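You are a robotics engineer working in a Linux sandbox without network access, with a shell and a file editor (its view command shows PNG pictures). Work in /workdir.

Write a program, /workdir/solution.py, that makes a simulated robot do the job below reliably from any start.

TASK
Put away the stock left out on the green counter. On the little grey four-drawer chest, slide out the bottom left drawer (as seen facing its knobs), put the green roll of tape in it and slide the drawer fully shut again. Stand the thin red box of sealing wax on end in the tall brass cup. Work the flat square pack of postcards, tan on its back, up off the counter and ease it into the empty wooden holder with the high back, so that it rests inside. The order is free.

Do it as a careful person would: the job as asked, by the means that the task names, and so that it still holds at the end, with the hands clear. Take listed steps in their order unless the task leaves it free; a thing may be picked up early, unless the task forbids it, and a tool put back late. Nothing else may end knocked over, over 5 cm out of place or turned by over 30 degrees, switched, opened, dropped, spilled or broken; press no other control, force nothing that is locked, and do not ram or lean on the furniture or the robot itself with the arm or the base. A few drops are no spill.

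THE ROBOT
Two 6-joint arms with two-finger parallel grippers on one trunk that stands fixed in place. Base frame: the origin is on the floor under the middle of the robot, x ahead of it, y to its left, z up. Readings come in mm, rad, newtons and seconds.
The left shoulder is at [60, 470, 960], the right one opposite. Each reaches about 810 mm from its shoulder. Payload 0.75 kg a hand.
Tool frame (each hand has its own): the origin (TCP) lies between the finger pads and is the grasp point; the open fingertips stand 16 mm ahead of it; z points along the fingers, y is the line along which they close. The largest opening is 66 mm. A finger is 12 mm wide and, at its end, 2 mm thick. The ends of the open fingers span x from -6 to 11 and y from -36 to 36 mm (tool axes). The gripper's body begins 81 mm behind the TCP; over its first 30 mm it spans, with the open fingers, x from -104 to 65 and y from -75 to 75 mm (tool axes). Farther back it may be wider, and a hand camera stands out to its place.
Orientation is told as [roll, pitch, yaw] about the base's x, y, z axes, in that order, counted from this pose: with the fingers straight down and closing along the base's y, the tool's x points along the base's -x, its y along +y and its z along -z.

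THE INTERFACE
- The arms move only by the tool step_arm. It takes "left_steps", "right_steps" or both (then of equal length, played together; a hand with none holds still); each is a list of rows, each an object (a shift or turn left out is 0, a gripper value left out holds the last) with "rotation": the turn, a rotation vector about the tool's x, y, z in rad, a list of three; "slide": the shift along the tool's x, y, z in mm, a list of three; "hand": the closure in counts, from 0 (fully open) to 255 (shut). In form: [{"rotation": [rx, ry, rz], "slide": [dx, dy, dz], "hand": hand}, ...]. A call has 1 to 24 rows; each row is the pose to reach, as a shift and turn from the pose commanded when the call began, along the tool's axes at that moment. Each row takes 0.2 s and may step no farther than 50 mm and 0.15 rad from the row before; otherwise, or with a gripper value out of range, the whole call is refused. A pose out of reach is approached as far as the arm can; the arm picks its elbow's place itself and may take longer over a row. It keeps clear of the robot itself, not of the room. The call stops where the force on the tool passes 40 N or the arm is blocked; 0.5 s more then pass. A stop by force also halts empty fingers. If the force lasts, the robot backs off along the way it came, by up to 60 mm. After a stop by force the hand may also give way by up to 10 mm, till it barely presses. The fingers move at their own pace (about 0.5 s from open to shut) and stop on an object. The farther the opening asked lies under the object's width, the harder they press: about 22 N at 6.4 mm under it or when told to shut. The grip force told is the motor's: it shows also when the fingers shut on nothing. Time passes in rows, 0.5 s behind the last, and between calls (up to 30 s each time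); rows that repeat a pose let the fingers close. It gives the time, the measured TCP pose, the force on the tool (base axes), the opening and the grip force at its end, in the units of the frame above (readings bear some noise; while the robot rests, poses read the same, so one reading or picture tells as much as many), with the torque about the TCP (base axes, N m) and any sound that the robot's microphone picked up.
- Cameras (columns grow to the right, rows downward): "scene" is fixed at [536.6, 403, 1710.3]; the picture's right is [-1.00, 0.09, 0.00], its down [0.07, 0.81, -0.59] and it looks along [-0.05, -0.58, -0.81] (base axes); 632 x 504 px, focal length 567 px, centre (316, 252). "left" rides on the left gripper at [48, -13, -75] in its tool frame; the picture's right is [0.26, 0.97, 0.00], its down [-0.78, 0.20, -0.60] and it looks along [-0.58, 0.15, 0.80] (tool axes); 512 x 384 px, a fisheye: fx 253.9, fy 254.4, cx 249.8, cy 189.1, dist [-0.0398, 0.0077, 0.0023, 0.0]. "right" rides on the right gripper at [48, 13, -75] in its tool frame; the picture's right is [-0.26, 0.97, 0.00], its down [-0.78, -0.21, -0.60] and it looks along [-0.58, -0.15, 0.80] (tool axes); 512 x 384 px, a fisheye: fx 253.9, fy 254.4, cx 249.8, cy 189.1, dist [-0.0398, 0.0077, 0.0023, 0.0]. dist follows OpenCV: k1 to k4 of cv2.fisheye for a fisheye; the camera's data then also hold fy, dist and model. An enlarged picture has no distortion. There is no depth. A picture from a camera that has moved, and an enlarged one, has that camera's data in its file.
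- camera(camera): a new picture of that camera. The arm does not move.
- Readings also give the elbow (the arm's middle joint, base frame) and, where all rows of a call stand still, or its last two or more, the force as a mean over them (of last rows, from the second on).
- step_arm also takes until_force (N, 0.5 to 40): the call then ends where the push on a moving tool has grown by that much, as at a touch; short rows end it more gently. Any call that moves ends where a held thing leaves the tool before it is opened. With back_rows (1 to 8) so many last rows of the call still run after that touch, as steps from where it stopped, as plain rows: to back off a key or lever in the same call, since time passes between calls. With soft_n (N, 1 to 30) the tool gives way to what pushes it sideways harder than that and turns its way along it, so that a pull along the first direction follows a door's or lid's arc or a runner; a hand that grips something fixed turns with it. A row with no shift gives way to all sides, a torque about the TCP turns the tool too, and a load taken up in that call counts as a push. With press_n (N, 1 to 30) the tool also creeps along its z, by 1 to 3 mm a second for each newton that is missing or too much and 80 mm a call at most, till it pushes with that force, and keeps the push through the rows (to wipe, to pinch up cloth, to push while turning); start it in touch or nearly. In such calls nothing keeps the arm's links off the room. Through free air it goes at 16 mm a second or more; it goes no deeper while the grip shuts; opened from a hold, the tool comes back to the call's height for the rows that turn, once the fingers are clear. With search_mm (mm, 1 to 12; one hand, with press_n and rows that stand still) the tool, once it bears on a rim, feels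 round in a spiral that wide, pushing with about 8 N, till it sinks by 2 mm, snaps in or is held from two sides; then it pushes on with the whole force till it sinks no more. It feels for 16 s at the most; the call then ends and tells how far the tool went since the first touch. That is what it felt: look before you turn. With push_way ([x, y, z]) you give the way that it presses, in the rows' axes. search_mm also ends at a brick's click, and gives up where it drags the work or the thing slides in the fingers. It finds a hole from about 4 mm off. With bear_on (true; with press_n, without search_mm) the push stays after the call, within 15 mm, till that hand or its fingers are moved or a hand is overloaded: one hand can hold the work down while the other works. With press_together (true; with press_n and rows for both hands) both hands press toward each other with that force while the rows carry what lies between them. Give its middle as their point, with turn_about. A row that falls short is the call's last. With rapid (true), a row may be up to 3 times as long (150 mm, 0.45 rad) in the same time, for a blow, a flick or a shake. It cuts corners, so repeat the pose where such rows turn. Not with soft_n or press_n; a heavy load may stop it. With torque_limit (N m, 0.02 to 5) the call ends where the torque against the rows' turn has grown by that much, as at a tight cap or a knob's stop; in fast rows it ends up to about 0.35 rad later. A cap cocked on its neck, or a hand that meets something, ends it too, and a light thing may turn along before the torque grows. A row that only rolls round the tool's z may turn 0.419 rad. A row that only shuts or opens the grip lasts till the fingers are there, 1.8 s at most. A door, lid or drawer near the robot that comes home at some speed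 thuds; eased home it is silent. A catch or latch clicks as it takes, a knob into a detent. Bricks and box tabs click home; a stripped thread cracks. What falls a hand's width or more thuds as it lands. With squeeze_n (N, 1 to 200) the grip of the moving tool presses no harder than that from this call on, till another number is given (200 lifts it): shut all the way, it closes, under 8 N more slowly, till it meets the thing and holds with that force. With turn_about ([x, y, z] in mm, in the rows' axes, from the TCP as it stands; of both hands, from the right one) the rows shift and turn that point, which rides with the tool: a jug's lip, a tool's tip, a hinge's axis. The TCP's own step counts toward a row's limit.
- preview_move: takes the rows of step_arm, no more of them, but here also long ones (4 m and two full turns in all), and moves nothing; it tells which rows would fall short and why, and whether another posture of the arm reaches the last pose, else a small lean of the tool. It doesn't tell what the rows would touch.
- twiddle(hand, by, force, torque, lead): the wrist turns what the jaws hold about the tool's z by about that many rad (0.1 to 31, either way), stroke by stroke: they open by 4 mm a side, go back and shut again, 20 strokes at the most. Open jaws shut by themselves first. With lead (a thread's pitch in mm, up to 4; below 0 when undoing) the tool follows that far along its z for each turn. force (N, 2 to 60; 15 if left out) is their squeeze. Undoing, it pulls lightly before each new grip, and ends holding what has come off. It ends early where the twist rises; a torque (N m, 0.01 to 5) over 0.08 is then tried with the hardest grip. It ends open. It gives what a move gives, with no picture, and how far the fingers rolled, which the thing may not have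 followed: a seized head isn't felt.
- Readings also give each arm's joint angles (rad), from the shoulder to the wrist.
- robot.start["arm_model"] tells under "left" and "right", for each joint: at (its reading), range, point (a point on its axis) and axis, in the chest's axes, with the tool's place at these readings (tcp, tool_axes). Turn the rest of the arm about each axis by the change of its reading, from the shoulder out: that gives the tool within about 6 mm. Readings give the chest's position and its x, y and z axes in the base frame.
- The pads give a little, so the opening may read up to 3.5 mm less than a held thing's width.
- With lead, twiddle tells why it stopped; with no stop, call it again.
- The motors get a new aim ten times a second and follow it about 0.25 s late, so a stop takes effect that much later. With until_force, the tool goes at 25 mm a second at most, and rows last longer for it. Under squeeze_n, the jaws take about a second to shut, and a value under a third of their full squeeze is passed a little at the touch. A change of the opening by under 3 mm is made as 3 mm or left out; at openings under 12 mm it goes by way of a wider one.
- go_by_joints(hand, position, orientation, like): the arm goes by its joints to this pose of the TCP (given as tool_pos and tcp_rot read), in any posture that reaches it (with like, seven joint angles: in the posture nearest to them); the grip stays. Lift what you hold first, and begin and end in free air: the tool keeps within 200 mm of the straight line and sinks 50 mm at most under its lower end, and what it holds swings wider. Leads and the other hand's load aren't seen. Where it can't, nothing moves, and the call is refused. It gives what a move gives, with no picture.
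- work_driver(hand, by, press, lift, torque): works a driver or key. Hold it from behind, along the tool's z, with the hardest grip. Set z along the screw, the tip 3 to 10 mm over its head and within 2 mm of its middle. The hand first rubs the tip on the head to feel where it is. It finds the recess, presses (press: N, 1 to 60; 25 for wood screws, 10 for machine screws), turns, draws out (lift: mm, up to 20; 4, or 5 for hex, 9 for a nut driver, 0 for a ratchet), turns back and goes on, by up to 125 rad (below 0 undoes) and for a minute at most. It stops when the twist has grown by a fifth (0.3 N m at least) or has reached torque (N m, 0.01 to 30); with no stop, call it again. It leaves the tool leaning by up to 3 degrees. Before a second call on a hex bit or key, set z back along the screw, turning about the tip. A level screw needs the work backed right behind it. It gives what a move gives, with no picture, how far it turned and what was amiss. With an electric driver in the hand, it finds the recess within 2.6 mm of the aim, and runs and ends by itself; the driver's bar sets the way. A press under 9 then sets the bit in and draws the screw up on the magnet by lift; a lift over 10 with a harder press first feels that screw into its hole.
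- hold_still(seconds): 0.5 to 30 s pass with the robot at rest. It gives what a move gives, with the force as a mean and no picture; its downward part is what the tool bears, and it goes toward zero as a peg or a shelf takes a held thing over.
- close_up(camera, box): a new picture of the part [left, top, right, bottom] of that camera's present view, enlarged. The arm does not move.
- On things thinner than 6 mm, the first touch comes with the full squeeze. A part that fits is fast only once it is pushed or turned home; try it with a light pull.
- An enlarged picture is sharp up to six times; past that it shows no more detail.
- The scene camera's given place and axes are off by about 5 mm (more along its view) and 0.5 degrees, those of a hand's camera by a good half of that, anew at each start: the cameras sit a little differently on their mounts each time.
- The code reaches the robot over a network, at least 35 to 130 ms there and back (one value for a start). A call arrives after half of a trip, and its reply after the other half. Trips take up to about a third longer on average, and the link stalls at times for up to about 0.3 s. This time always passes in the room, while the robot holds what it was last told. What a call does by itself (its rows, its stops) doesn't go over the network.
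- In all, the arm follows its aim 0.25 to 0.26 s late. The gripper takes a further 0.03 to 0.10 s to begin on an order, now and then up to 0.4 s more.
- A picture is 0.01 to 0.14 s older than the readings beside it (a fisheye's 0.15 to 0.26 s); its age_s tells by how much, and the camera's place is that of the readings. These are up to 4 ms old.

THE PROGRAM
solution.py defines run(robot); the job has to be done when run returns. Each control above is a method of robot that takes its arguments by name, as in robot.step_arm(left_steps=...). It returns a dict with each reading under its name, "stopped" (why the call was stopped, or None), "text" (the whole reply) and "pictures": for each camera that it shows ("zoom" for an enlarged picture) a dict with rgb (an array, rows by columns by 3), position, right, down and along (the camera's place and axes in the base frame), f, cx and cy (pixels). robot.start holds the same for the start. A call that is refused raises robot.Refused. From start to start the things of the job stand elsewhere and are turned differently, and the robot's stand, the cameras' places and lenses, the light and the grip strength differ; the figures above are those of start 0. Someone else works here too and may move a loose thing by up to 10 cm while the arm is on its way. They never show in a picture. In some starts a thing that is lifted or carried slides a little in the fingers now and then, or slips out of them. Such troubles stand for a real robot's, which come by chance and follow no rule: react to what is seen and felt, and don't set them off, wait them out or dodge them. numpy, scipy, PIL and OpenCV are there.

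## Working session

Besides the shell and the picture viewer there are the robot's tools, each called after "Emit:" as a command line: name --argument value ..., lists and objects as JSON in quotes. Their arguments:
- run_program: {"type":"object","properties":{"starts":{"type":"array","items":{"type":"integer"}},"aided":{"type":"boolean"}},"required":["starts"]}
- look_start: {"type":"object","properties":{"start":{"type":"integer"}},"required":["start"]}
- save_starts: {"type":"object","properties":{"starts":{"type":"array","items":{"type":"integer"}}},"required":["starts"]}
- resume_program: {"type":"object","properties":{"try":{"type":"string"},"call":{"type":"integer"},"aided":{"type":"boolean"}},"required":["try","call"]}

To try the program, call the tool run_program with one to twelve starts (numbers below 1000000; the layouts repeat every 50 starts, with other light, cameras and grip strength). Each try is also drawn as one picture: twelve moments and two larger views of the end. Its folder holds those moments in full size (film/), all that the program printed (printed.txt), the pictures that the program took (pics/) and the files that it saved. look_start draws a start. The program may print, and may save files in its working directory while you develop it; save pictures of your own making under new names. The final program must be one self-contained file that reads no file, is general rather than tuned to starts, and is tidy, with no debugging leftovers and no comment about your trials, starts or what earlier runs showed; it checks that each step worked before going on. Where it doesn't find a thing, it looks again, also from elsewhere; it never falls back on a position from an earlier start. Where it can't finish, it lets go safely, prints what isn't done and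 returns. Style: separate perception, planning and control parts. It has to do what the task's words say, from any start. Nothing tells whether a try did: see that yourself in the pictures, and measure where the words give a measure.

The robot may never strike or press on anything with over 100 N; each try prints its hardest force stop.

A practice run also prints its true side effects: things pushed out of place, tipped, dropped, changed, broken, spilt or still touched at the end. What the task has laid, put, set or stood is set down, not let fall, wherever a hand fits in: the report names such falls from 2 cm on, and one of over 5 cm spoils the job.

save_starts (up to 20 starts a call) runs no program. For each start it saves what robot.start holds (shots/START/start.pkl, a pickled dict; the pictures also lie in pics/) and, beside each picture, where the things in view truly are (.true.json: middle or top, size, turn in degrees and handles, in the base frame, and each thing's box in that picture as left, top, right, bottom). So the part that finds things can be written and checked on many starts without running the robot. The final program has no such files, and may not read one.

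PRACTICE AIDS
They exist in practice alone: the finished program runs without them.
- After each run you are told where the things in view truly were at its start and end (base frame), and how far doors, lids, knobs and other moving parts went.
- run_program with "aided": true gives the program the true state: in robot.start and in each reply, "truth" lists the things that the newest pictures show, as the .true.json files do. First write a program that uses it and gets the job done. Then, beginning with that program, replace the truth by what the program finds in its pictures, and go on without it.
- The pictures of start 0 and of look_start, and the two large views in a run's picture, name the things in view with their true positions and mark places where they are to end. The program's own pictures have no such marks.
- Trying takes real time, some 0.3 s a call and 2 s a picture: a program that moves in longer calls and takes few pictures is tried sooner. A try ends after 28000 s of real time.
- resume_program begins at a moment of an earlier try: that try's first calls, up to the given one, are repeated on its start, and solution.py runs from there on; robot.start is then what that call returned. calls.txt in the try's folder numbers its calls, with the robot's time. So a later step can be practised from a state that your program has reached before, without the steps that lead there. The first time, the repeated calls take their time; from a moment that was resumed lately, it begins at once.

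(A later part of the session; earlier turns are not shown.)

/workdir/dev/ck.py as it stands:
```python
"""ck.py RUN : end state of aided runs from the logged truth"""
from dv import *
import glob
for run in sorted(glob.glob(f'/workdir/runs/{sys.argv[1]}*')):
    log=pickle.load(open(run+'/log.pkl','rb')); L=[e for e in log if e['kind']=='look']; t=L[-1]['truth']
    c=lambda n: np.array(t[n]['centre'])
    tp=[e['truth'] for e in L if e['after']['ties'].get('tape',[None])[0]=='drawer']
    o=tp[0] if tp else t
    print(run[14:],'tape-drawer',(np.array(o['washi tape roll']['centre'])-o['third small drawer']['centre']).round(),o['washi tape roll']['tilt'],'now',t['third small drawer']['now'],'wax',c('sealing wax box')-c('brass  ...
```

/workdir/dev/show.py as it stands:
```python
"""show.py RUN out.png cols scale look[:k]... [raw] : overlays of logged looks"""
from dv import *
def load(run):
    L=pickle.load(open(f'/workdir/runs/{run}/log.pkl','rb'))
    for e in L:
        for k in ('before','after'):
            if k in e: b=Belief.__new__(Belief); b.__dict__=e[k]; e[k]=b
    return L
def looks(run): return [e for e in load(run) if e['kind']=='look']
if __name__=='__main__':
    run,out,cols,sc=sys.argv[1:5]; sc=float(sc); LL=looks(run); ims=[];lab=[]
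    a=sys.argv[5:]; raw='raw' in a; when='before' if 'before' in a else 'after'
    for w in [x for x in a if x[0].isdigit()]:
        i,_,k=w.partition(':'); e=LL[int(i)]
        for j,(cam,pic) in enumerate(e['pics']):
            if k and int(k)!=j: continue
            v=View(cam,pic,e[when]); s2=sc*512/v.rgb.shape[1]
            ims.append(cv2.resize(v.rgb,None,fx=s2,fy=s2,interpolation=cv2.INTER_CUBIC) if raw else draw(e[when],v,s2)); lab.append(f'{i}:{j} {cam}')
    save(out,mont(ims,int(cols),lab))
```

Emit:
run_program --starts '[401,408,419,424,432,439]' --aided true

```text
start 401: the program ran to its end; ended at 1214 s after 527 calls; force stops 0; side effects: none; picture: runs/032_start401/film.png
truly, at the start (base frame, mm): third small drawer middle [547.0, -32.0, 888.0], slid to 0.0 (shut 0.0, open 50.0); washi tape roll middle [261.0, 10.0, 867.0], turned -54.0 degrees; sealing wax box middle [358.0, 168.0, 883.0], turned -176.0 degrees; postcard pack middle [262.0, -209.0, 863.0], turned -90.0 degrees; postcard box top [500.0, -239.0, 865.0], turned 18.0 degrees; second small drawer middle [547.0, -108.0, 953.0], slid to 0.0 (shut 0.0, open 50.0); postcard box middle [500.0, -239.0, 901.0], turned 18.0 degrees; first small drawer middle [547.0, -32.0, 953.0], slid to 0.0 (shut 0.0, open 50.0); brass cup middle [536.0, 139.0, 910.0], turned 126.0 degrees; cash key middle [451.0, 347.0, 965.0], slid to -0.0 (shut 0.0, open 3.0); small drawer chest middle [550.0, -70.0, 927.0], turned -90.0 degrees; spray bottle trigger middle [643.0, -250.0, 1085.0], turned to -0.0 degrees (shut 0.0, open 20.0); fourth small drawer middle [547.0, -108.0, 888.0], slid to 0.0 (shut 0.0, open 50.0); add key middle [493.0, 347.0, 965.0], slid to -0.0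 (shut 0.0, open 3.0); three key middle [451.0, 392.0, 965.0], slid to -0.0 (shut 0.0, open 3.0); clear key middle [535.0, 347.0, 965.0], slid to -0.0 (shut 0.0, open 3.0)
truly, at the end (base frame, mm): third small drawer middle [574.0, -33.0, 888.0], slid to -0.0 (shut 0.0, open 50.0); third small drawer tray top [574.0, -33.0, 868.0], turned -98.0 degrees; sealing wax box middle [441.0, 138.0, 917.0], turned -95.0 degrees; postcard pack middle [490.0, -208.0, 915.0], turned -162.0 degrees; postcard box top [501.0, -239.0, 865.0], turned 18.0 degrees; cash key middle [451.0, 347.0, 965.0], slid to -0.0 (shut 0.0, open 3.0); three key middle [451.0, 392.0, 965.0], slid to -0.0 (shut 0.0, open 3.0); zero key middle [409.0, 470.0, 965.0], slid to -0.0 (shut 0.0, open 3.0); two key middle [451.0, 431.0, 965.0], slid to -0.0 (shut 0.0, open 3.0); add key middle [493.0, 347.0, 965.0], slid to -0.0 (shut 0.0, open 3.0); six key middle [493.0, 392.0, 965.0], slid to -0.0 (shut 0.0, open 3.0); one key middle [451.0, 470.0, 965.0], slid to -0.0 (shut 0.0, open 3.0); five key middle [493.0, 431.0, 965.0], slid to -0.0 (shut 0.0, open 3.0); clear key middle [535.0, 347.0, 965.0], slid to -0.0 (shut 0.0, open 3.0); nine key middle [535.0, 392.0, 965.0], slid to -0.0 (shut 0.0, open 3.0); four key middle [493.0, 470.0, 965.0], slid to -0.0 (shut 0.0, open 3.0)
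truly, parts that move: third small drawer slides from 0 (shut) to 50 (open) mm: 0 at the start, 0 to 50 on the way, -0 at the end; second small drawer slides from 0 (shut) to 50 (open) mm: 0 at the start, 0 to 0.6 on the way, 0.6 at the end; first small drawer slides from 0 (shut) to 50 (open) mm: 0 at the start, 0 to 0.1 on the way, 0.1 at the end; cash key slides from 0 (shut) to 3 (open) mm: -0 at the start, -0 to -0 on the way, -0 at the end; spray bottle trigger turns from 0 (shut) to 20 (open) degrees: -0 at the start, -0 to -0 on the way, -0 at the end; fourth small drawer slides from 0 (shut) to 50 (open) mm: 0 at the start, 0 to 0 on the way, 0 at the end; add key slides from 0 (shut) to 3 (open) mm: -0 at the start, -0 to -0 on the way, -0 at the end; three key slides from 0 (shut) to 3 (open) mm: -0 at the start, -0 to -0 on the way, -0 at the end
Setback: test drop.
Setback: the wax is not to be seen.
Setback: test drop.
Setback: the drawer has not slid all the way.
Setback: the drawer has not slid all the way.
Setback: the drawer has not slid all the way.
Setback: the drawer has not slid all the way.
Setback: test drop.
Setback: the wax is not to be seen.
Setback: the drawer has not slid all the way.
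Setback: the drawer has not slid all the way.
Setback: the drawer has not slid all the way.
Setback: the drawer has not slid all the way.
Not done: the wax in the cup.
Not done: the drawer shut.

start 408: the program ran to its end; ended at 703 s after 309 calls; force stops 0; side effects: none; picture: runs/032_start408/film.png
truly, at the start (base frame, mm): third small drawer middle [647.0, -32.0, 888.0], slid to 0.0 (shut 0.0, open 50.0); washi tape roll middle [473.0, 156.0, 867.0], turned -156.0 degrees; third small drawer tray top [647.0, -32.0, 868.0], turned -90.0 degrees; sealing wax box middle [445.0, 97.0, 883.0], turned -88.0 degrees; postcard pack middle [362.0, -209.0, 863.0], turned -90.0 degrees; postcard box top [575.0, -220.0, 865.0], turned -1.0 degrees; brass cup middle [575.0, 146.0, 910.0], turned -40.0 degrees; postcard box middle [575.0, -220.0, 901.0], turned -1.0 degrees; second small drawer middle [647.0, -108.0, 953.0], slid to 0.0 (shut 0.0, open 50.0); first small drawer middle [647.0, -32.0, 953.0], slid to 0.0 (shut 0.0, open 50.0); add key middle [593.0, 347.0, 965.0], slid to -0.0 (shut 0.0, open 3.0); small drawer chest middle [650.0, -70.0, 927.0], turned -90.0 degrees; fourth small drawer middle [647.0, -108.0, 888.0], slid to 0.0 (shut 0.0, open 50.0)
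truly, at the end (base frame, mm): third small drawer middle [650.0, -32.0, 888.0], slid to -0.0 (shut 0.0, open 50.0); third small drawer tray top [650.0, -32.0, 868.0], turned -91.0 degrees; sealing wax box middle [564.0, 132.0, 918.0], turned 50.0 degrees; postcard pack middle [579.0, -188.0, 916.0], turned -1.0 degrees; postcard box top [579.0, -222.0, 865.0], turned -1.0 degrees; cash key middle [551.0, 347.0, 965.0], slid to -0.0 (shut 0.0, open 3.0); zero key middle [509.0, 470.0, 965.0], slid to -0.0 (shut 0.0, open 3.0); add key middle [593.0, 347.0, 965.0], slid to -0.0 (shut 0.0, open 3.0); six key middle [593.0, 392.0, 965.0], slid to -0.0 (shut 0.0, open 3.0); five key middle [593.0, 431.0, 965.0], slid to -0.0 (shut 0.0, open 3.0); cash drawer middle [533.0, 469.0, 889.0], slid to 0.0 (shut 0.0, open 170.0); postcard box middle [579.0, -222.0, 901.0], turned -1.0 degrees; four key middle [593.0, 470.0, 965.0], slid to -0.0 (shut 0.0, open 3.0); brass cup middle [576.0, 146.0, 910.0], turned -39.0 degrees; clear key middle [635.0, 347.0, 965.0], slid to -0.0 (shut 0.0, open 3.0); nine key middle [635.0, 392.0, 965.0], slid to -0.0 (shut 0.0, open 3.0)
truly, parts that move: third small drawer slides from 0 (shut) to 50 (open) mm: 0 at the start, 0 to 50 on the way, -0 at the end; second small drawer slides from 0 (shut) to 50 (open) mm: 0 at the start, 0 to 0.1 on the way, 0.1 at the end; first small drawer slides from 0 (shut) to 50 (open) mm: 0 at the start, 0 to 0 on the way, 0 at the end; add key slides from 0 (shut) to 3 (open) mm: -0 at the start, -0 to -0 on the way, -0 at the end; fourth small drawer slides from 0 (shut) to 50 (open) mm: 0 at the start, 0 to 0 on the way, 0 at the end; two key slides from 0 (shut) to 3 (open) mm: -0 at the start, -0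 to -0 on the way, -0 at the end; one key slides from 0 (shut) to 3 (open) mm: -0 at the start, -0 to -0 on the way, -0 at the end; cash drawer slides from 0 (shut) to 170 (open) mm: 0 at the start, 0 to 0 on the way, 0 at the end
Setback: test drop.
Setback: test drop.
Setback: the tape is not in the drawer.
Setback: test drop.
Setback: the pack has slid in the fingers.

start 419: the program ran to its end; ended at 528 s after 265 calls; force stops 0; side effects: none; picture: runs/032_start419/film.png
truly, at the start (base frame, mm): third small drawer middle [597.0, 18.0, 888.0], slid to 0.0 (shut 0.0, open 50.0); washi tape roll middle [296.0, 104.0, 867.0], turned -89.0 degrees; third small drawer tray top [597.0, 18.0, 868.0], turned -90.0 degrees; sealing wax box middle [493.0, 124.0, 883.0], turned 170.0 degrees; brass cup top [688.0, 167.0, 864.0], turned 85.0 degrees; postcard pack middle [312.0, -159.0, 863.0], turned -90.0 degrees; postcard box top [597.0, -185.0, 865.0], turned 86.0 degrees; second small drawer middle [597.0, -58.0, 953.0], slid to 0.0 (shut 0.0, open 50.0); cash key middle [501.0, 397.0, 965.0], slid to -0.0 (shut 0.0, open 3.0); first small drawer middle [597.0, 18.0, 953.0], slid to 0.0 (shut 0.0, open 50.0); small drawer chest middle [600.0, -20.0, 927.0], turned -90.0 degrees; postcard box middle [597.0, -185.0, 901.0], turned 86.0 degrees; fourth small drawer middle [597.0, -58.0, 888.0], slid to 0.0 (shut 0.0, open 50.0); add key middle [543.0, 397.0, 965.0], slid to -0.0 (shut 0.0, open 3.0); three key middle [501.0, 442.0, 965.0], slid to -0.0 (shut 0.0, open 3.0); spray bottle trigger middle [693.0, -200.0, 1085.0], turned to -0.0 degrees (shut 0.0, open 20.0)
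truly, at the end (base frame, mm): third small drawer middle [599.0, 18.0, 888.0], slid to -0.0 (shut 0.0, open 50.0); third small drawer tray top [599.0, 18.0, 868.0], turned -91.0 degrees; sealing wax box middle [687.0, 167.0, 918.0], turned -25.0 degrees; brass cup top [688.0, 167.0, 864.0], turned 85.0 degrees; postcard pack middle [562.0, -181.0, 916.0], turned -94.0 degrees; postcard box top [597.0, -185.0, 865.0], turned 86.0 degrees; cash key middle [501.0, 397.0, 965.0], slid to -0.0 (shut 0.0, open 3.0); three key middle [501.0, 442.0, 965.0], slid to -0.0 (shut 0.0, open 3.0); add key middle [543.0, 397.0, 965.0], slid to -0.0 (shut 0.0, open 3.0); zero key middle [459.0, 520.0, 965.0], slid to -0.0 (shut 0.0, open 3.0); two key middle [501.0, 481.0, 965.0], slid to -0.0 (shut 0.0, open 3.0); six key middle [543.0, 442.0, 965.0], slid to -0.0 (shut 0.0, open 3.0); one key middle [501.0, 520.0, 965.0], slid to -0.0 (shut 0.0, open 3.0); five key middle [543.0, 481.0, 965.0], slid to -0.0 (shut 0.0, open 3.0); clear key middle [585.0, 397.0, 965.0], slid to -0.0 (shut 0.0, open 3.0); cash drawer middle [483.0, 519.0, 889.0], slid to 0.0 (shut 0.0, open 170.0)
truly, parts that move: third small drawer slides from 0 (shut) to 50 (open) mm: 0 at the start, 0 to 48.6 on the way, -0 at the end; second small drawer slides from 0 (shut) to 50 (open) mm: 0 at the start, 0 to 0.1 on the way, 0.1 at the end; cash key slides from 0 (shut) to 3 (open) mm: -0 at the start, -0 to -0 on the way, -0 at the end; first small drawer slides from 0 (shut) to 50 (open) mm: 0 at the start, 0 to 0 on the way, 0 at the end; fourth small drawer slides from 0 (shut) to 50 (open) mm: 0 at the start, 0 to 0 on the way, 0 at the end; add key slides from 0 (shut) to 3 (open) mm: -0 at the start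, -0 to -0 on the way, -0 at the end; three key slides from 0 (shut) to 3 (open) mm: -0 at the start, -0 to -0 on the way, -0 at the end; spray bottle trigger turns from 0 (shut) to 20 (open) degrees: -0 at the start, -0 to -0 on the way, -0 at the end
Setback: test drop.
Setback: test drop.
Setback: test drop.

start 424: the program ran to its end; ended at 616 s after 305 calls; force stops 0; side effects: none; picture: runs/032_start424/film.png
truly, at the start (base frame, mm): third small drawer middle [547.0, 18.0, 888.0], slid to 0.0 (shut 0.0, open 50.0); washi tape roll middle [311.0, 44.0, 867.0], turned 72.0 degrees; third small drawer tray top [547.0, 18.0, 868.0], turned -90.0 degrees; sealing wax box middle [351.0, 154.0, 883.0], turned 12.0 degrees; postcard pack middle [262.0, -159.0, 863.0], turned -90.0 degrees; postcard box top [421.0, -238.0, 865.0], turned 73.0 degrees; postcard box middle [421.0, -238.0, 901.0], turned 73.0 degrees; second small drawer middle [547.0, -58.0, 953.0], slid to 0.0 (shut 0.0, open 50.0); first small drawer middle [547.0, 18.0, 953.0], slid to 0.0 (shut 0.0, open 50.0); brass cup middle [517.0, 229.0, 910.0], turned 162.0 degrees; small drawer chest middle [550.0, -20.0, 927.0], turned -90.0 degrees; cash key middle [451.0, 397.0, 965.0], slid to -0.0 (shut 0.0, open 3.0); fourth small drawer middle [547.0, -58.0, 888.0], slid to 0.0 (shut 0.0, open 50.0); spray bottle trigger middle [643.0, -200.0, 1085.0], turned to -0.0 degrees (shut 0.0, open 20.0); add key middle [493.0, 397.0, 965.0], slid to -0.0 (shut 0.0, open 3.0); three key middle [451.0, 442.0, 965.0], slid to -0.0 (shut 0.0, open 3.0)
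truly, at the end (base frame, mm): third small drawer middle [547.0, 18.0, 888.0], slid to -0.0 (shut 0.0, open 50.0); sealing wax box middle [518.0, 230.0, 918.0], turned 125.0 degrees; postcard pack middle [389.0, -227.0, 915.0], turned 72.0 degrees; postcard box top [421.0, -238.0, 865.0], turned 72.0 degrees; cash key middle [451.0, 397.0, 965.0], slid to -0.0 (shut 0.0, open 3.0); postcard box middle [421.0, -238.0, 901.0], turned 72.0 degrees; three key middle [451.0, 442.0, 965.0], slid to -0.0 (shut 0.0, open 3.0); two dollar coin middle [372.0, 422.0, 876.0], turned -90.0 degrees; add key middle [493.0, 397.0, 965.0], slid to -0.0 (shut 0.0, open 3.0); two key middle [451.0, 481.0, 965.0], slid to -0.0 (shut 0.0, open 3.0); zero key middle [409.0, 520.0, 965.0], slid to -0.0 (shut 0.0, open 3.0); six key middle [493.0, 442.0, 965.0], slid to -0.0 (shut 0.0, open 3.0); clear key middle [535.0, 397.0, 965.0], slid to -0.0 (shut 0.0, open 3.0); one key middle [451.0, 520.0, 965.0], slid to -0.0 (shut 0.0, open 3.0); five key middle [493.0, 481.0, 965.0], slid to -0.0 (shut 0.0, open 3.0); brass cup middle [517.0, 229.0, 910.0], turned 162.0 degrees
truly, parts that move: third small drawer slides from 0 (shut) to 50 (open) mm: 0 at the start, 0 to 50 on the way, -0 at the end; second small drawer slides from 0 (shut) to 50 (open) mm: 0 at the start, 0 to 0 on the way, 0 at the end; first small drawer slides from 0 (shut) to 50 (open) mm: 0 at the start, 0 to 0 on the way, 0 at the end; cash key slides from 0 (shut) to 3 (open) mm: -0 at the start, -0 to -0 on the way, -0 at the end; fourth small drawer slides from 0 (shut) to 50 (open) mm: 0 at the start, 0 to 0 on the way, 0 at the end; spray bottle trigger turns from 0 (shut) to 20 (open) degrees: -0 at the start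, -0 to -0 on the way, -0 at the end; add key slides from 0 (shut) to 3 (open) mm: -0 at the start, -0 to -0 on the way, -0 at the end; three key slides from 0 (shut) to 3 (open) mm: -0 at the start, -0 to -0 on the way, -0 at the end
Setback: test drop.
Setback: test drop.
Setback: test drop.

start 432: the program ran to its end; ended at 630 s after 298 calls; force stops 0; side effects: none; picture: runs/032_start432/film.png
truly, at the start (base frame, mm): third small drawer middle [547.0, 18.0, 888.0], slid to 0.0 (shut 0.0, open 50.0); washi tape roll middle [258.0, 106.0, 867.0], turned 4.0 degrees; third small drawer tray top [547.0, 18.0, 868.0], turned -90.0 degrees; sealing wax box middle [420.0, 246.0, 883.0], turned -78.0 degrees; postcard pack middle [262.0, -159.0, 863.0], turned -90.0 degrees; postcard box top [406.0, -213.0, 865.0], turned -174.0 degrees; brass cup middle [495.0, 129.0, 910.0], turned -29.0 degrees; postcard box middle [406.0, -213.0, 901.0], turned -174.0 degrees; cash key middle [451.0, 397.0, 965.0], slid to -0.0 (shut 0.0, open 3.0); first small drawer middle [547.0, 18.0, 953.0], slid to 0.0 (shut 0.0, open 50.0); add key middle [493.0, 397.0, 965.0], slid to -0.0 (shut 0.0, open 3.0); second small drawer middle [547.0, -58.0, 953.0], slid to 0.0 (shut 0.0, open 50.0); three key middle [451.0, 442.0, 965.0], slid to -0.0 (shut 0.0, open 3.0); clear key middle [535.0, 397.0, 965.0], slid to -0.0 (shut 0.0, open 3.0); small drawer chest middle [550.0, -20.0, 927.0], turned -90.0 degrees; six key middle [493.0, 442.0, 965.0], slid to -0.0 (shut 0.0, open 3.0)
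truly, at the end (base frame, mm): third small drawer middle [548.0, 18.0, 888.0], slid to -0.0 (shut 0.0, open 50.0); sealing wax box middle [494.0, 127.0, 918.0], turned -47.0 degrees; postcard pack middle [410.0, -247.0, 913.0], turned -84.0 degrees; postcard box top [406.0, -215.0, 865.0], turned -174.0 degrees; cash key middle [451.0, 397.0, 965.0], slid to -0.0 (shut 0.0, open 3.0); postcard box middle [406.0, -215.0, 901.0], turned -174.0 degrees; three key middle [451.0, 442.0, 965.0], slid to -0.0 (shut 0.0, open 3.0); two dollar coin middle [372.0, 422.0, 876.0], turned -90.0 degrees; add key middle [493.0, 397.0, 965.0], slid to -0.0 (shut 0.0, open 3.0); two key middle [451.0, 481.0, 965.0], slid to -0.0 (shut 0.0, open 3.0); zero key middle [409.0, 520.0, 965.0], slid to -0.0 (shut 0.0, open 3.0); six key middle [493.0, 442.0, 965.0], slid to -0.0 (shut 0.0, open 3.0); clear key middle [535.0, 397.0, 965.0], slid to -0.0 (shut 0.0, open 3.0); one key middle [451.0, 520.0, 965.0], slid to -0.0 (shut 0.0, open 3.0); five key middle [493.0, 481.0, 965.0], slid to -0.0 (shut 0.0, open 3.0); nine key middle [535.0, 442.0, 965.0], slid to -0.0 (shut 0.0, open 3.0)
truly, parts that move: third small drawer slides from 0 (shut) to 50 (open) mm: 0 at the start, 0 to 50 on the way, -0 at the end; cash key slides from 0 (shut) to 3 (open) mm: -0 at the start, -0 to -0 on the way, -0 at the end; first small drawer slides from 0 (shut) to 50 (open) mm: 0 at the start, 0 to 0.1 on the way, 0.1 at the end; add key slides from 0 (shut) to 3 (open) mm: -0 at the start, -0 to -0 on the way, -0 at the end; second small drawer slides from 0 (shut) to 50 (open) mm: 0 at the start, 0 to 0.1 on the way, 0.1 at the end; three key slides from 0 (shut) to 3 (open) mm: -0 at the start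, -0 to -0 on the way, -0 at the end; clear key slides from 0 (shut) to 3 (open) mm: -0 at the start, -0 to -0 on the way, -0 at the end; six key slides from 0 (shut) to 3 (open) mm: -0 at the start, -0 to -0 on the way, -0 at the end
Setback: test drop.
Setback: test drop.
Setback: test drop.

start 439: the program ran to its end; ended at 507 s after 269 calls; force stops 0; side effects: none; picture: runs/032_start439/film.png
truly, at the start (base frame, mm): third small drawer middle [547.0, 18.0, 888.0], slid to 0.0 (shut 0.0, open 50.0); washi tape roll middle [350.0, 128.0, 867.0], turned 81.0 degrees; third small drawer tray top [547.0, 18.0, 868.0], turned -90.0 degrees; sealing wax box middle [467.0, 291.0, 883.0], turned 66.0 degrees; postcard pack middle [262.0, -159.0, 863.0], turned -90.0 degrees; postcard box top [531.0, -187.0, 865.0], turned 5.0 degrees; second small drawer middle [547.0, -58.0, 953.0], slid to 0.0 (shut 0.0, open 50.0); first small drawer middle [547.0, 18.0, 953.0], slid to 0.0 (shut 0.0, open 50.0); small drawer chest middle [550.0, -20.0, 927.0], turned -90.0 degrees; postcard box middle [531.0, -187.0, 901.0], turned 5.0 degrees; fourth small drawer middle [547.0, -58.0, 888.0], slid to 0.0 (shut 0.0, open 50.0); cash key middle [451.0, 397.0, 965.0], slid to -0.0 (shut 0.0, open 3.0); spray bottle trigger middle [643.0, -200.0, 1085.0], turned to -0.0 degrees (shut 0.0, open 20.0); add key middle [493.0, 397.0, 965.0], slid to -0.0 (shut 0.0, open 3.0); brass cup middle [601.0, 134.0, 910.0], turned 154.0 degrees; three key middle [451.0, 442.0, 965.0], slid to -0.0 (shut 0.0, open 3.0)
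truly, at the end (base frame, mm): third small drawer middle [548.0, 17.0, 888.0], slid to -0.0 (shut 0.0, open 50.0); sealing wax box middle [601.0, 136.0, 918.0], turned 59.0 degrees; postcard pack middle [528.0, -154.0, 915.0], turned 5.0 degrees; postcard box top [531.0, -187.0, 865.0], turned 5.0 degrees; cash key middle [451.0, 397.0, 965.0], slid to -0.0 (shut 0.0, open 3.0); three key middle [451.0, 442.0, 965.0], slid to -0.0 (shut 0.0, open 3.0); two dollar coin middle [372.0, 422.0, 876.0], turned -90.0 degrees; add key middle [493.0, 397.0, 965.0], slid to -0.0 (shut 0.0, open 3.0); two key middle [451.0, 481.0, 965.0], slid to -0.0 (shut 0.0, open 3.0); zero key middle [409.0, 520.0, 965.0], slid to -0.0 (shut 0.0, open 3.0); six key middle [493.0, 442.0, 965.0], slid to -0.0 (shut 0.0, open 3.0); clear key middle [535.0, 397.0, 965.0], slid to -0.0 (shut 0.0, open 3.0); one key middle [451.0, 520.0, 965.0], slid to -0.0 (shut 0.0, open 3.0); five key middle [493.0, 481.0, 965.0], slid to -0.0 (shut 0.0, open 3.0); nine key middle [535.0, 442.0, 965.0], slid to -0.0 (shut 0.0, open 3.0); desk lamp middle [501.0, -460.0, 1088.0], turned -90.0 degrees
truly, parts that move: third small drawer slides from 0 (shut) to 50 (open) mm: 0 at the start, 0 to 50 on the way, -0 at the end; second small drawer slides from 0 (shut) to 50 (open) mm: 0 at the start, 0 to 0.1 on the way, 0.1 at the end; first small drawer slides from 0 (shut) to 50 (open) mm: 0 at the start, 0 to 0 on the way, 0 at the end; fourth small drawer slides from 0 (shut) to 50 (open) mm: 0 at the start, 0 to 0 on the way, 0 at the end; cash key slides from 0 (shut) to 3 (open) mm: -0 at the start, -0 to -0 on the way, -0 at the end; spray bottle trigger turns from 0 (shut) to 20 (open) degrees: -0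 at the start, -0 to -0 on the way, -0 at the end; add key slides from 0 (shut) to 3 (open) mm: -0 at the start, -0 to -0 on the way, -0 at the end; three key slides from 0 (shut) to 3 (open) mm: -0 at the start, -0 to -0 on the way, -0 at the end
Setback: test drop.
Setback: the tape has moved.
Setback: test drop.
Setback: test drop.
```

```bash
cd /workdir/dev; ./py ck.py 032; grep -n "locate.*drawer\|SETBACK\|DROPPED" ../runs/032_start401/out.txt | cut -c1-200; cut -c1-190 ../runs/032_start401/out.txt | sed -n '/DROPPED wax/,/stow_tape/p' | grep "^look" | head -20
```

```text
032_start401 tape-drawer [ 1. -6.  2.] 90 now -0.0 wax [-95.  -1.   7.] 50 pack 33.0 915.0 158
032_start408 tape-drawer [ -6.  -2. -12.] 180 now -0.0 wax [-12. -14.   8.] 90 pack 34.0 916.0 20
032_start419 tape-drawer [ 4. -6.  2.] 90 now -0.0 wax [-1.  0.  8.] 90 pack 35.0 916.0 19
032_start424 tape-drawer [ 13. -10.   3.] 90 now -0.0 wax [1. 1. 8.] 90 pack 34.0 915.0 160
032_start432 tape-drawer [10. -6.  2.] 90 now -0.0 wax [-1. -2.  8.] 90 pack 32.0 913.0 90
032_start439 tape-drawer [ 5. -7.  2.] 90 now -0.0 wax [0. 2. 8.] 90 pack 33.0 915.0 21
37:DROPPED wax at [ 429.3  129.9 1015.7]
38:SETBACK test drop
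114:SETBACK the wax is not to be seen
145:look 30 call 118 locate ['right', 'scene'] 0.3s ('drawer', 8, 0.42, '[-86.4  38.    0.1   1. ]') {'wax'} ch[3,7,1] ho[4,6,0] pa[4,4,1] cu[1,8,0] ta[1,4,1]
189:DROPPED tape at [347.3  15.2 923.2]
190:SETBACK test drop
246:look 58 call 208 locate ['right', 'scene'] 0.6s ('drawer', 8, 0.27, '[-86.  38.   0.   1.]') {'wax'} ch[3,8,1] ho[5,6,0] pa[4,4,1] cu[1,8,0] ta[3,6,1]
252:look 61 call 211 locate ['right', 'scene'] 0.7s ('drawer', 8, 0.24, '[-85.8  38.    0.1   1. ]') {'wax'} ch[3,8,1] ho[5,6,0] pa[4,4,1] cu[1,8,0] ta[3,7,0]
258:look 64 call 215 locate ['right', 'scene'] 0.7s ('drawer', 8, 0.19, '[-86.   37.9  -0.    1. ]') {'wax'} ch[3,7,1] ho[5,6,0] pa[4,4,1] cu[1,8,0] ta[2,7,1]
263:look 67 call 218 locate ['right', 'scene'] 0.8s ('drawer', 8, 0.21, '[-85.9  37.9   0.1   1. ]') {'wax'} ch[3,7,1] ho[5,6,0] pa[4,4,1] cu[1,8,0] ta[3,7,0]
287:look 73 call 239 locate ['right', 'scene'] 0.6s ('drawer', 8, 0.18, '[-43.   38.1   0.1   1. ]') {'wax'} ch[3,8,1] ho[5,6,0] pa[4,4,1] cu[1,8,0] ta[-5,8,1]
288:SETBACK the drawer has not slid all the way
311:look 78 call 258 locate ['right', 'scene'] 0.7s ('drawer', 8, 0.16, '[-43.8  38.2   0.2   1. ]') {'wax'} ch[3,8,1] ho[5,7,0] pa[5,4,1] cu[1,9,0] ta[-6,8,1]
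312:SETBACK the drawer has not slid all the way
333:look 83 call 275 locate ['right', 'scene'] 0.6s ('drawer', 8, 0.18, '[-42.3  38.3   0.    1. ]') {'wax'} ch[3,9,1] ho[5,7,0] pa[5,4,1] cu[1,9,0] ta[-3,9,1]
334:SETBACK the drawer has not slid all the way
355:look 88 call 292 locate ['right', 'scene'] 0.6s ('drawer', 8, 0.15, '[-43.1  38.3   0.2   1. ]') {'wax'} ch[3,9,1] ho[5,7,0] pa[5,4,1] cu[1,9,0] ta[-4,9,1]
356:SETBACK the drawer has not slid all the way
403:DROPPED pack at [ 319.  -162.5  971.6]
404:SETBACK test drop
423:SETBACK there is no room to take the pack
545:SETBACK the wax is not to be seen
569:look 132 call 465 locate ['right', 'scene'] 0.6s ('drawer', 8, 0.15, '[-42.9  38.3   0.1   1. ]') {'wax'} ch[4,9,1] ho[4,7,0] pa[6,8,2] cu[1,9,0] ta[-2,9,1]
570:SETBACK the drawer has not slid all the way
592:look 137 call 484 locate ['right', 'scene'] 0.5s ('drawer', 8, 0.16, '[-42.9  38.3   0.1   1. ]') {'wax'} ch[3,9,1] ho[4,7,0] pa[6,8,2] cu[1,9,0] ta[1,9,1]
593:SETBACK the drawer has not slid all the way
615:look 142 call 503 locate ['right', 'scene'] 0.5s ('drawer', 8, 0.17, '[-42.9  38.3   0.1   1. ]') {'wax'} ch[3,8,1] ho[4,7,0] pa[6,8,2] cu[1,9,0] ta[2,9,1]
616:SETBACK the drawer has not slid all the way
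639:look 147 call 523 locate ['right', 'scene'] 0.5s ('drawer', 8, 0.15, '[-43.2  38.    0.2   1. ]') {'wax'} ch[3,9,1] ho[4,7,0] pa[6,8,2] cu[1,9,0] ta[6,9,1]
640:SETBACK the drawer has not slid all the way
look 11 call 44 take_in ['scene', 'scene', 'left', 'right'] 35.1s {'wax': 0.22}  ch[2,7,1] ho[3,5,0] pa[2,4,1] wa[-10,16,6] cu[1,6,0] ta[0,4,1]
look 12 call 47 take_in ['left', 'scene'] 8.0s {'wax': 0.0}  ch[2,7,1] ho[2,5,0] pa[2,5,1] wa[-11,14,8] cu[1,7,0] ta[0,4,1]
look 13 call 50 take_in ['left', 'scene'] 8.9s {'wax': 0.12}  ch[2,7,1] ho[2,5,0] pa[2,5,1] wa[-12,14,7] cu[0,7,0] ta[0,4,1]
look 14 call 53 take_in ['left', 'scene'] 8.4s {'wax': 0.06}  ch[2,7,1] ho[2,5,0] pa[2,4,1] wa[-12,14,7] cu[0,7,0] ta[0,4,1]
look 15 call 58 take_in ['right', 'scene'] 3.3s {'wax': 0.0} {'wax'} ch[2,7,1] ho[2,5,0] pa[2,4,1] cu[0,7,0] ta[0,4,1]
look 16 call 61 take_in ['right', 'scene'] 5.1s {'wax': 0.0} {'wax'} ch[2,7,1] ho[2,5,0] pa[2,4,1] cu[0,7,0] ta[0,4,1]
look 17 call 66 take_in ['left', 'scene'] 6.8s {'wax': 0.06} {'wax'} ch[2,7,1] ho[2,5,0] pa[2,4,1] cu[0,7,0] ta[0,4,1]
look 18 call 69 take_in ['left', 'scene'] 16.6s {'wax': 0.14}  ch[2,6,1] ho[2,5,0] pa[2,4,1] wa[95,-58,-34] cu[0,7,0] ta[0,4,1]
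look 19 call 72 take_in ['left', 'scene'] 7.3s {'wax': -0.35} {'wax'} ch[2,6,1] ho[2,5,0] pa[2,4,1] cu[0,7,0] ta[0,4,1]
look 20 call 77 take_in ['right', 'scene'] 1.4s {'wax': 0.0} {'wax'} ch[2,7,1] ho[4,6,0] pa[3,4,1] cu[1,8,0] ta[0,4,1]
look 21 call 80 take_in ['right', 'scene'] 2.9s {'wax': 0.0} {'wax'} ch[3,7,1] ho[4,6,0] pa[3,4,1] cu[1,8,0] ta[0,4,1]
look 22 call 85 take_in ['left', 'scene'] 11.4s {'wax': -0.36} {'wax'} ch[2,7,1] ho[4,6,0] pa[3,4,1] cu[1,8,0] ta[0,4,1]
look 23 call 88 take_in ['left', 'scene'] 12.6s {'wax': -0.12} {'wax'} ch[2,7,1] ho[4,6,0] pa[3,4,1] cu[1,8,0] ta[0,4,1]
```

```bash
cd /workdir/dev; ./py show.py 032_start401 /tmp/a.png 2 1.5 12 73 88 2>&1 | tail -3; sed -n 1,135p parts/p4*.py
```

```text
# ======================================================================================================
# Perception: finding things anywhere on the counter
# ======================================================================================================

# Lowest and highest brightness, redness and blueness, counted from the counter's own.
COLOURS = {
    "chest": ((-1.1, 0.12, -0.2), (0.5, 0.5, 0.08)),
    "holder": ((-2.2, 0.5, -0.52), (0.15, 1.4, 0.08)),
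    "cup": ((-1.8, 0.05, -1.2), (0.1, 1.45, -0.27)),
    "pack": ((-0.5, 0.05, -0.35), (1.2, 1.15, 0.3)),
    "wax": ((-1.9, 0.6, -0.8), (0.5, 2.4, 0.0)),
    "tape": ((-1.2, 0.04, -0.3), (1.0, 0.55, 0.28)),
}
# The ways a thing can rest on the counter, the usual one first, each with the turns that tell apart.
POSTURES = {
    "chest": [(np.eye(4), range(-20, 21, 5))],
    "holder": [(np.eye(4), range(0, 360, 6))],
    "cup": [(np.eye(4), [0])],
    "pack": [(shift(z=PACK_HALF[2]), range(0, 180, 6))],
    "wax": [(shift(z=WAX_HALF[2]), range(0, 180, 6)), (shift(z=WAX_HALF[0]) @ spin(1, 90), range(0, 180, 6)),
            (shift(z=WAX_HALF[1]) @ spin(0, 90), range(0, 180, 15))],
    "tape": [(shift(z=TAPE_HALF), [0]), (shift(z=TAPE_OUTER) @ spin(0, 90), range(0, 180, 15))],
}
# The ways a dropped thing can lie propped on another, with one edge on the counter.
PROPPED = {
    "wax": [spin(axis, tilt) @ spin(1, 90) for axis, tilt in ((0, 14), (0, 35), (0, 60), (1, 30), (1, 65))],
    "tape": list(spin(0, [25, 55])),
    "pack": list(spin(0, [14, 35, 65])),
}
# Where the stock belongs: the container, the height of its floor, and the x, y, yaws, tilts and turns it may rest at.
HOMES = {
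    "wax": ("cup", CUP_FLOOR, range(-12, 13, 8), range(-12, 13, 8), range(0, 180, 15), (-25, 0, 25), [spin(0, 90)]),
    "tape": ("drawer", DRAWER_FLOOR, range(10, 57, 6), range(-21, 22, 7), range(0, 180, 15), (0, 90), [np.eye(4)]),
    "pack": ("holder", HOLDER_FLOOR, (-3, 3), range(-8, 41, 4), [90], range(10, 171, 5), [np.eye(4), spin(2, 90)]),
}
EVEN_SUPPORT = 0.33
REFUTED, ENOUGH_EVIDENCE, GOOD_EVIDENCE, AMPLE_EVIDENCE = -0.06, 0.12, 0.22, 0.7
NEARBY = 140.0
SQUARE = np.array([15, 15, 0, 0, 0, 0.005])
ASKEW = np.array([8, 8, 6, 0.15, 0.15, 0.15])
BUMPED = np.array([6, 6, 0.2, 0.002, 0.002, 0.06])

# A pose in the parent's frame (None is the base), and the doubt about it; the arguments of Belief.put.
Place = collections.namedtuple("Place", "where doubt parent", defaults=(ON_COUNTER, None))


@functools.cache
def berths(name):
    """Poses, in its container's frame, in which a thing can rest on that container's floor."""
    container, floor, *ranges, turns = HOMES[name]
    x, y, yaw, tilt = grid(*ranges)
    poses = np.concatenate([shift(x, y) @ spin(2, yaw) @ spin(1, tilt) @ turned for turned in turns])
    skins = carry(poses, SHAPES[name].skin)
    lifts = floor - skins[..., 2].min(-1)
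    fitting = SHAPES[container].distance(skins + (lifts[:, None, None] + 3) * Z).min(-1) > 1.5
    return (shift(z=lifts) @ poses)[fitting]


def find_counter(belief, views, xs, ys):
    """Places the counter, which stands square in front of the robot, at the best of these spots for its corner."""
    spots = np.stack(grid(xs, ys, [COUNTER_TOP]), -1)
    scores, tiles = np.zeros(len(spots)), spots[:, 0] // 50 * 1000 + spots[:, 1] // 50
    for view, tile in itertools.product(views, np.unique(tiles)):
        group = spots[tiles == tile]
        points, ways = own_outline(view, SHAPES["counter"], pose(group.mean(0)))
        pixels = view.project(points + (group - group.mean(0))[:, None])
        match = view.edge_match(pixels, view.normals(points, ways), 3)
        lengthwise = np.abs(ways[:, 1]) > 0.5
        shown = ~view.lookup(view.blind, pixels[:, lengthwise])
        scores[tiles == tile] += match[:, lengthwise].sum(1) / (shown.sum(1) + 20) + match[:, ~lengthwise].sum(1) / 50
    belief.put("counter", pose(spots[scores.argmax()]), SQUARE)


def relative_tones(belief, view):
    """The picture's tones less those of the bare counter in it, or None if hardly any of that shows."""
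    top = carry(belief["counter"], np.stack(grid(np.arange(10, 400, 15), np.arange(100, 940, 15), [0.5]), -1))
    top = top[view.shows(top)]
    bare = top[uncovered(view, top, belief.places(), None)]
    tones = cv2.blur(view.tones, (3, 3))
    return tones - np.median(view.lookup(tones, view.project(bare)), axis=0) if len(bare) > 15 else None


class Search:
    """Weighs and seeks things in pictures taken at one time, by their colours and their edges."""

    def __init__(self, belief, views):
        self.belief, self.views = belief, views
        self.tones = {view: relative_tones(belief, view) for view in views}

    def coloured(self, view, name):
        low, high = COLOURS[name]
        return ((self.tones[view] > low) & (self.tones[view] < high)).all(-1)

    def evidence(self, name, by_colour=True):
        """Fits a thing to the pictures; above zero they speak for its pose, below zero against it."""
        total = 0.0
        for view in self.views:
            sighting = fit(self.belief, view, [name], reaches=(5, 2)).get(name)
            if sighting is None:
                continue
            merit = sighting.support
            if by_colour and self.tones[view] is not None:
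                points = carry(self.belief[name], SHAPES[name].paint)
                points = points[view.shows(points) & uncovered(view, points, self.belief.places(), name)]
                if len(points) > 2:
                    merit *= min(1, 0.3 + view.lookup(self.coloured(view, name), view.project(points)).mean())
            breadth = np.linalg.eigvalsh(np.cov(view.project(sighting.points).T))[0]
            total += sighting.share * min(1, len(sighting.points) / 25) * min(1, breadth / 16) * (merit - EVEN_SUPPORT)
        return total

    def weigh(self, name, place=None):
        """The evidence for a thing's believed place, or for another, and that place refined; the belief is kept."""
        before = self.belief.save()
        if place:
            self.belief.put(name, *place)
        parent = self.belief.parent(name)
        doubt = place.doubt if place else LET_GO if parent else ON_COUNTER
        for view in self.views if doubt is not ON_COUNTER else ():
            best_fit(self.belief, view, [name])
        evidence = self.evidence(name)
        place = Place(self.belief.within_parent(name), doubt, parent)
        self.belief.restore(before)
        return evidence, place

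    def choose(self, name, places):
        """Puts a thing at the likeliest of these places, the first being favoured, and gives the evidence for it."""
        before, outcomes = self.belief.save(), []
        for place in places:
            self.belief.restore(before)
            self.belief.put(name, *place)
            for view in self.views:
                best_fit(self.belief, view, [name])
            outcomes.append((self.evidence(name, by_colour=False) - 0.08 * bool(outcomes), self.belief.save()))
            if outcomes[0][0] > AMPLE_EVIDENCE / 2:
                break
```

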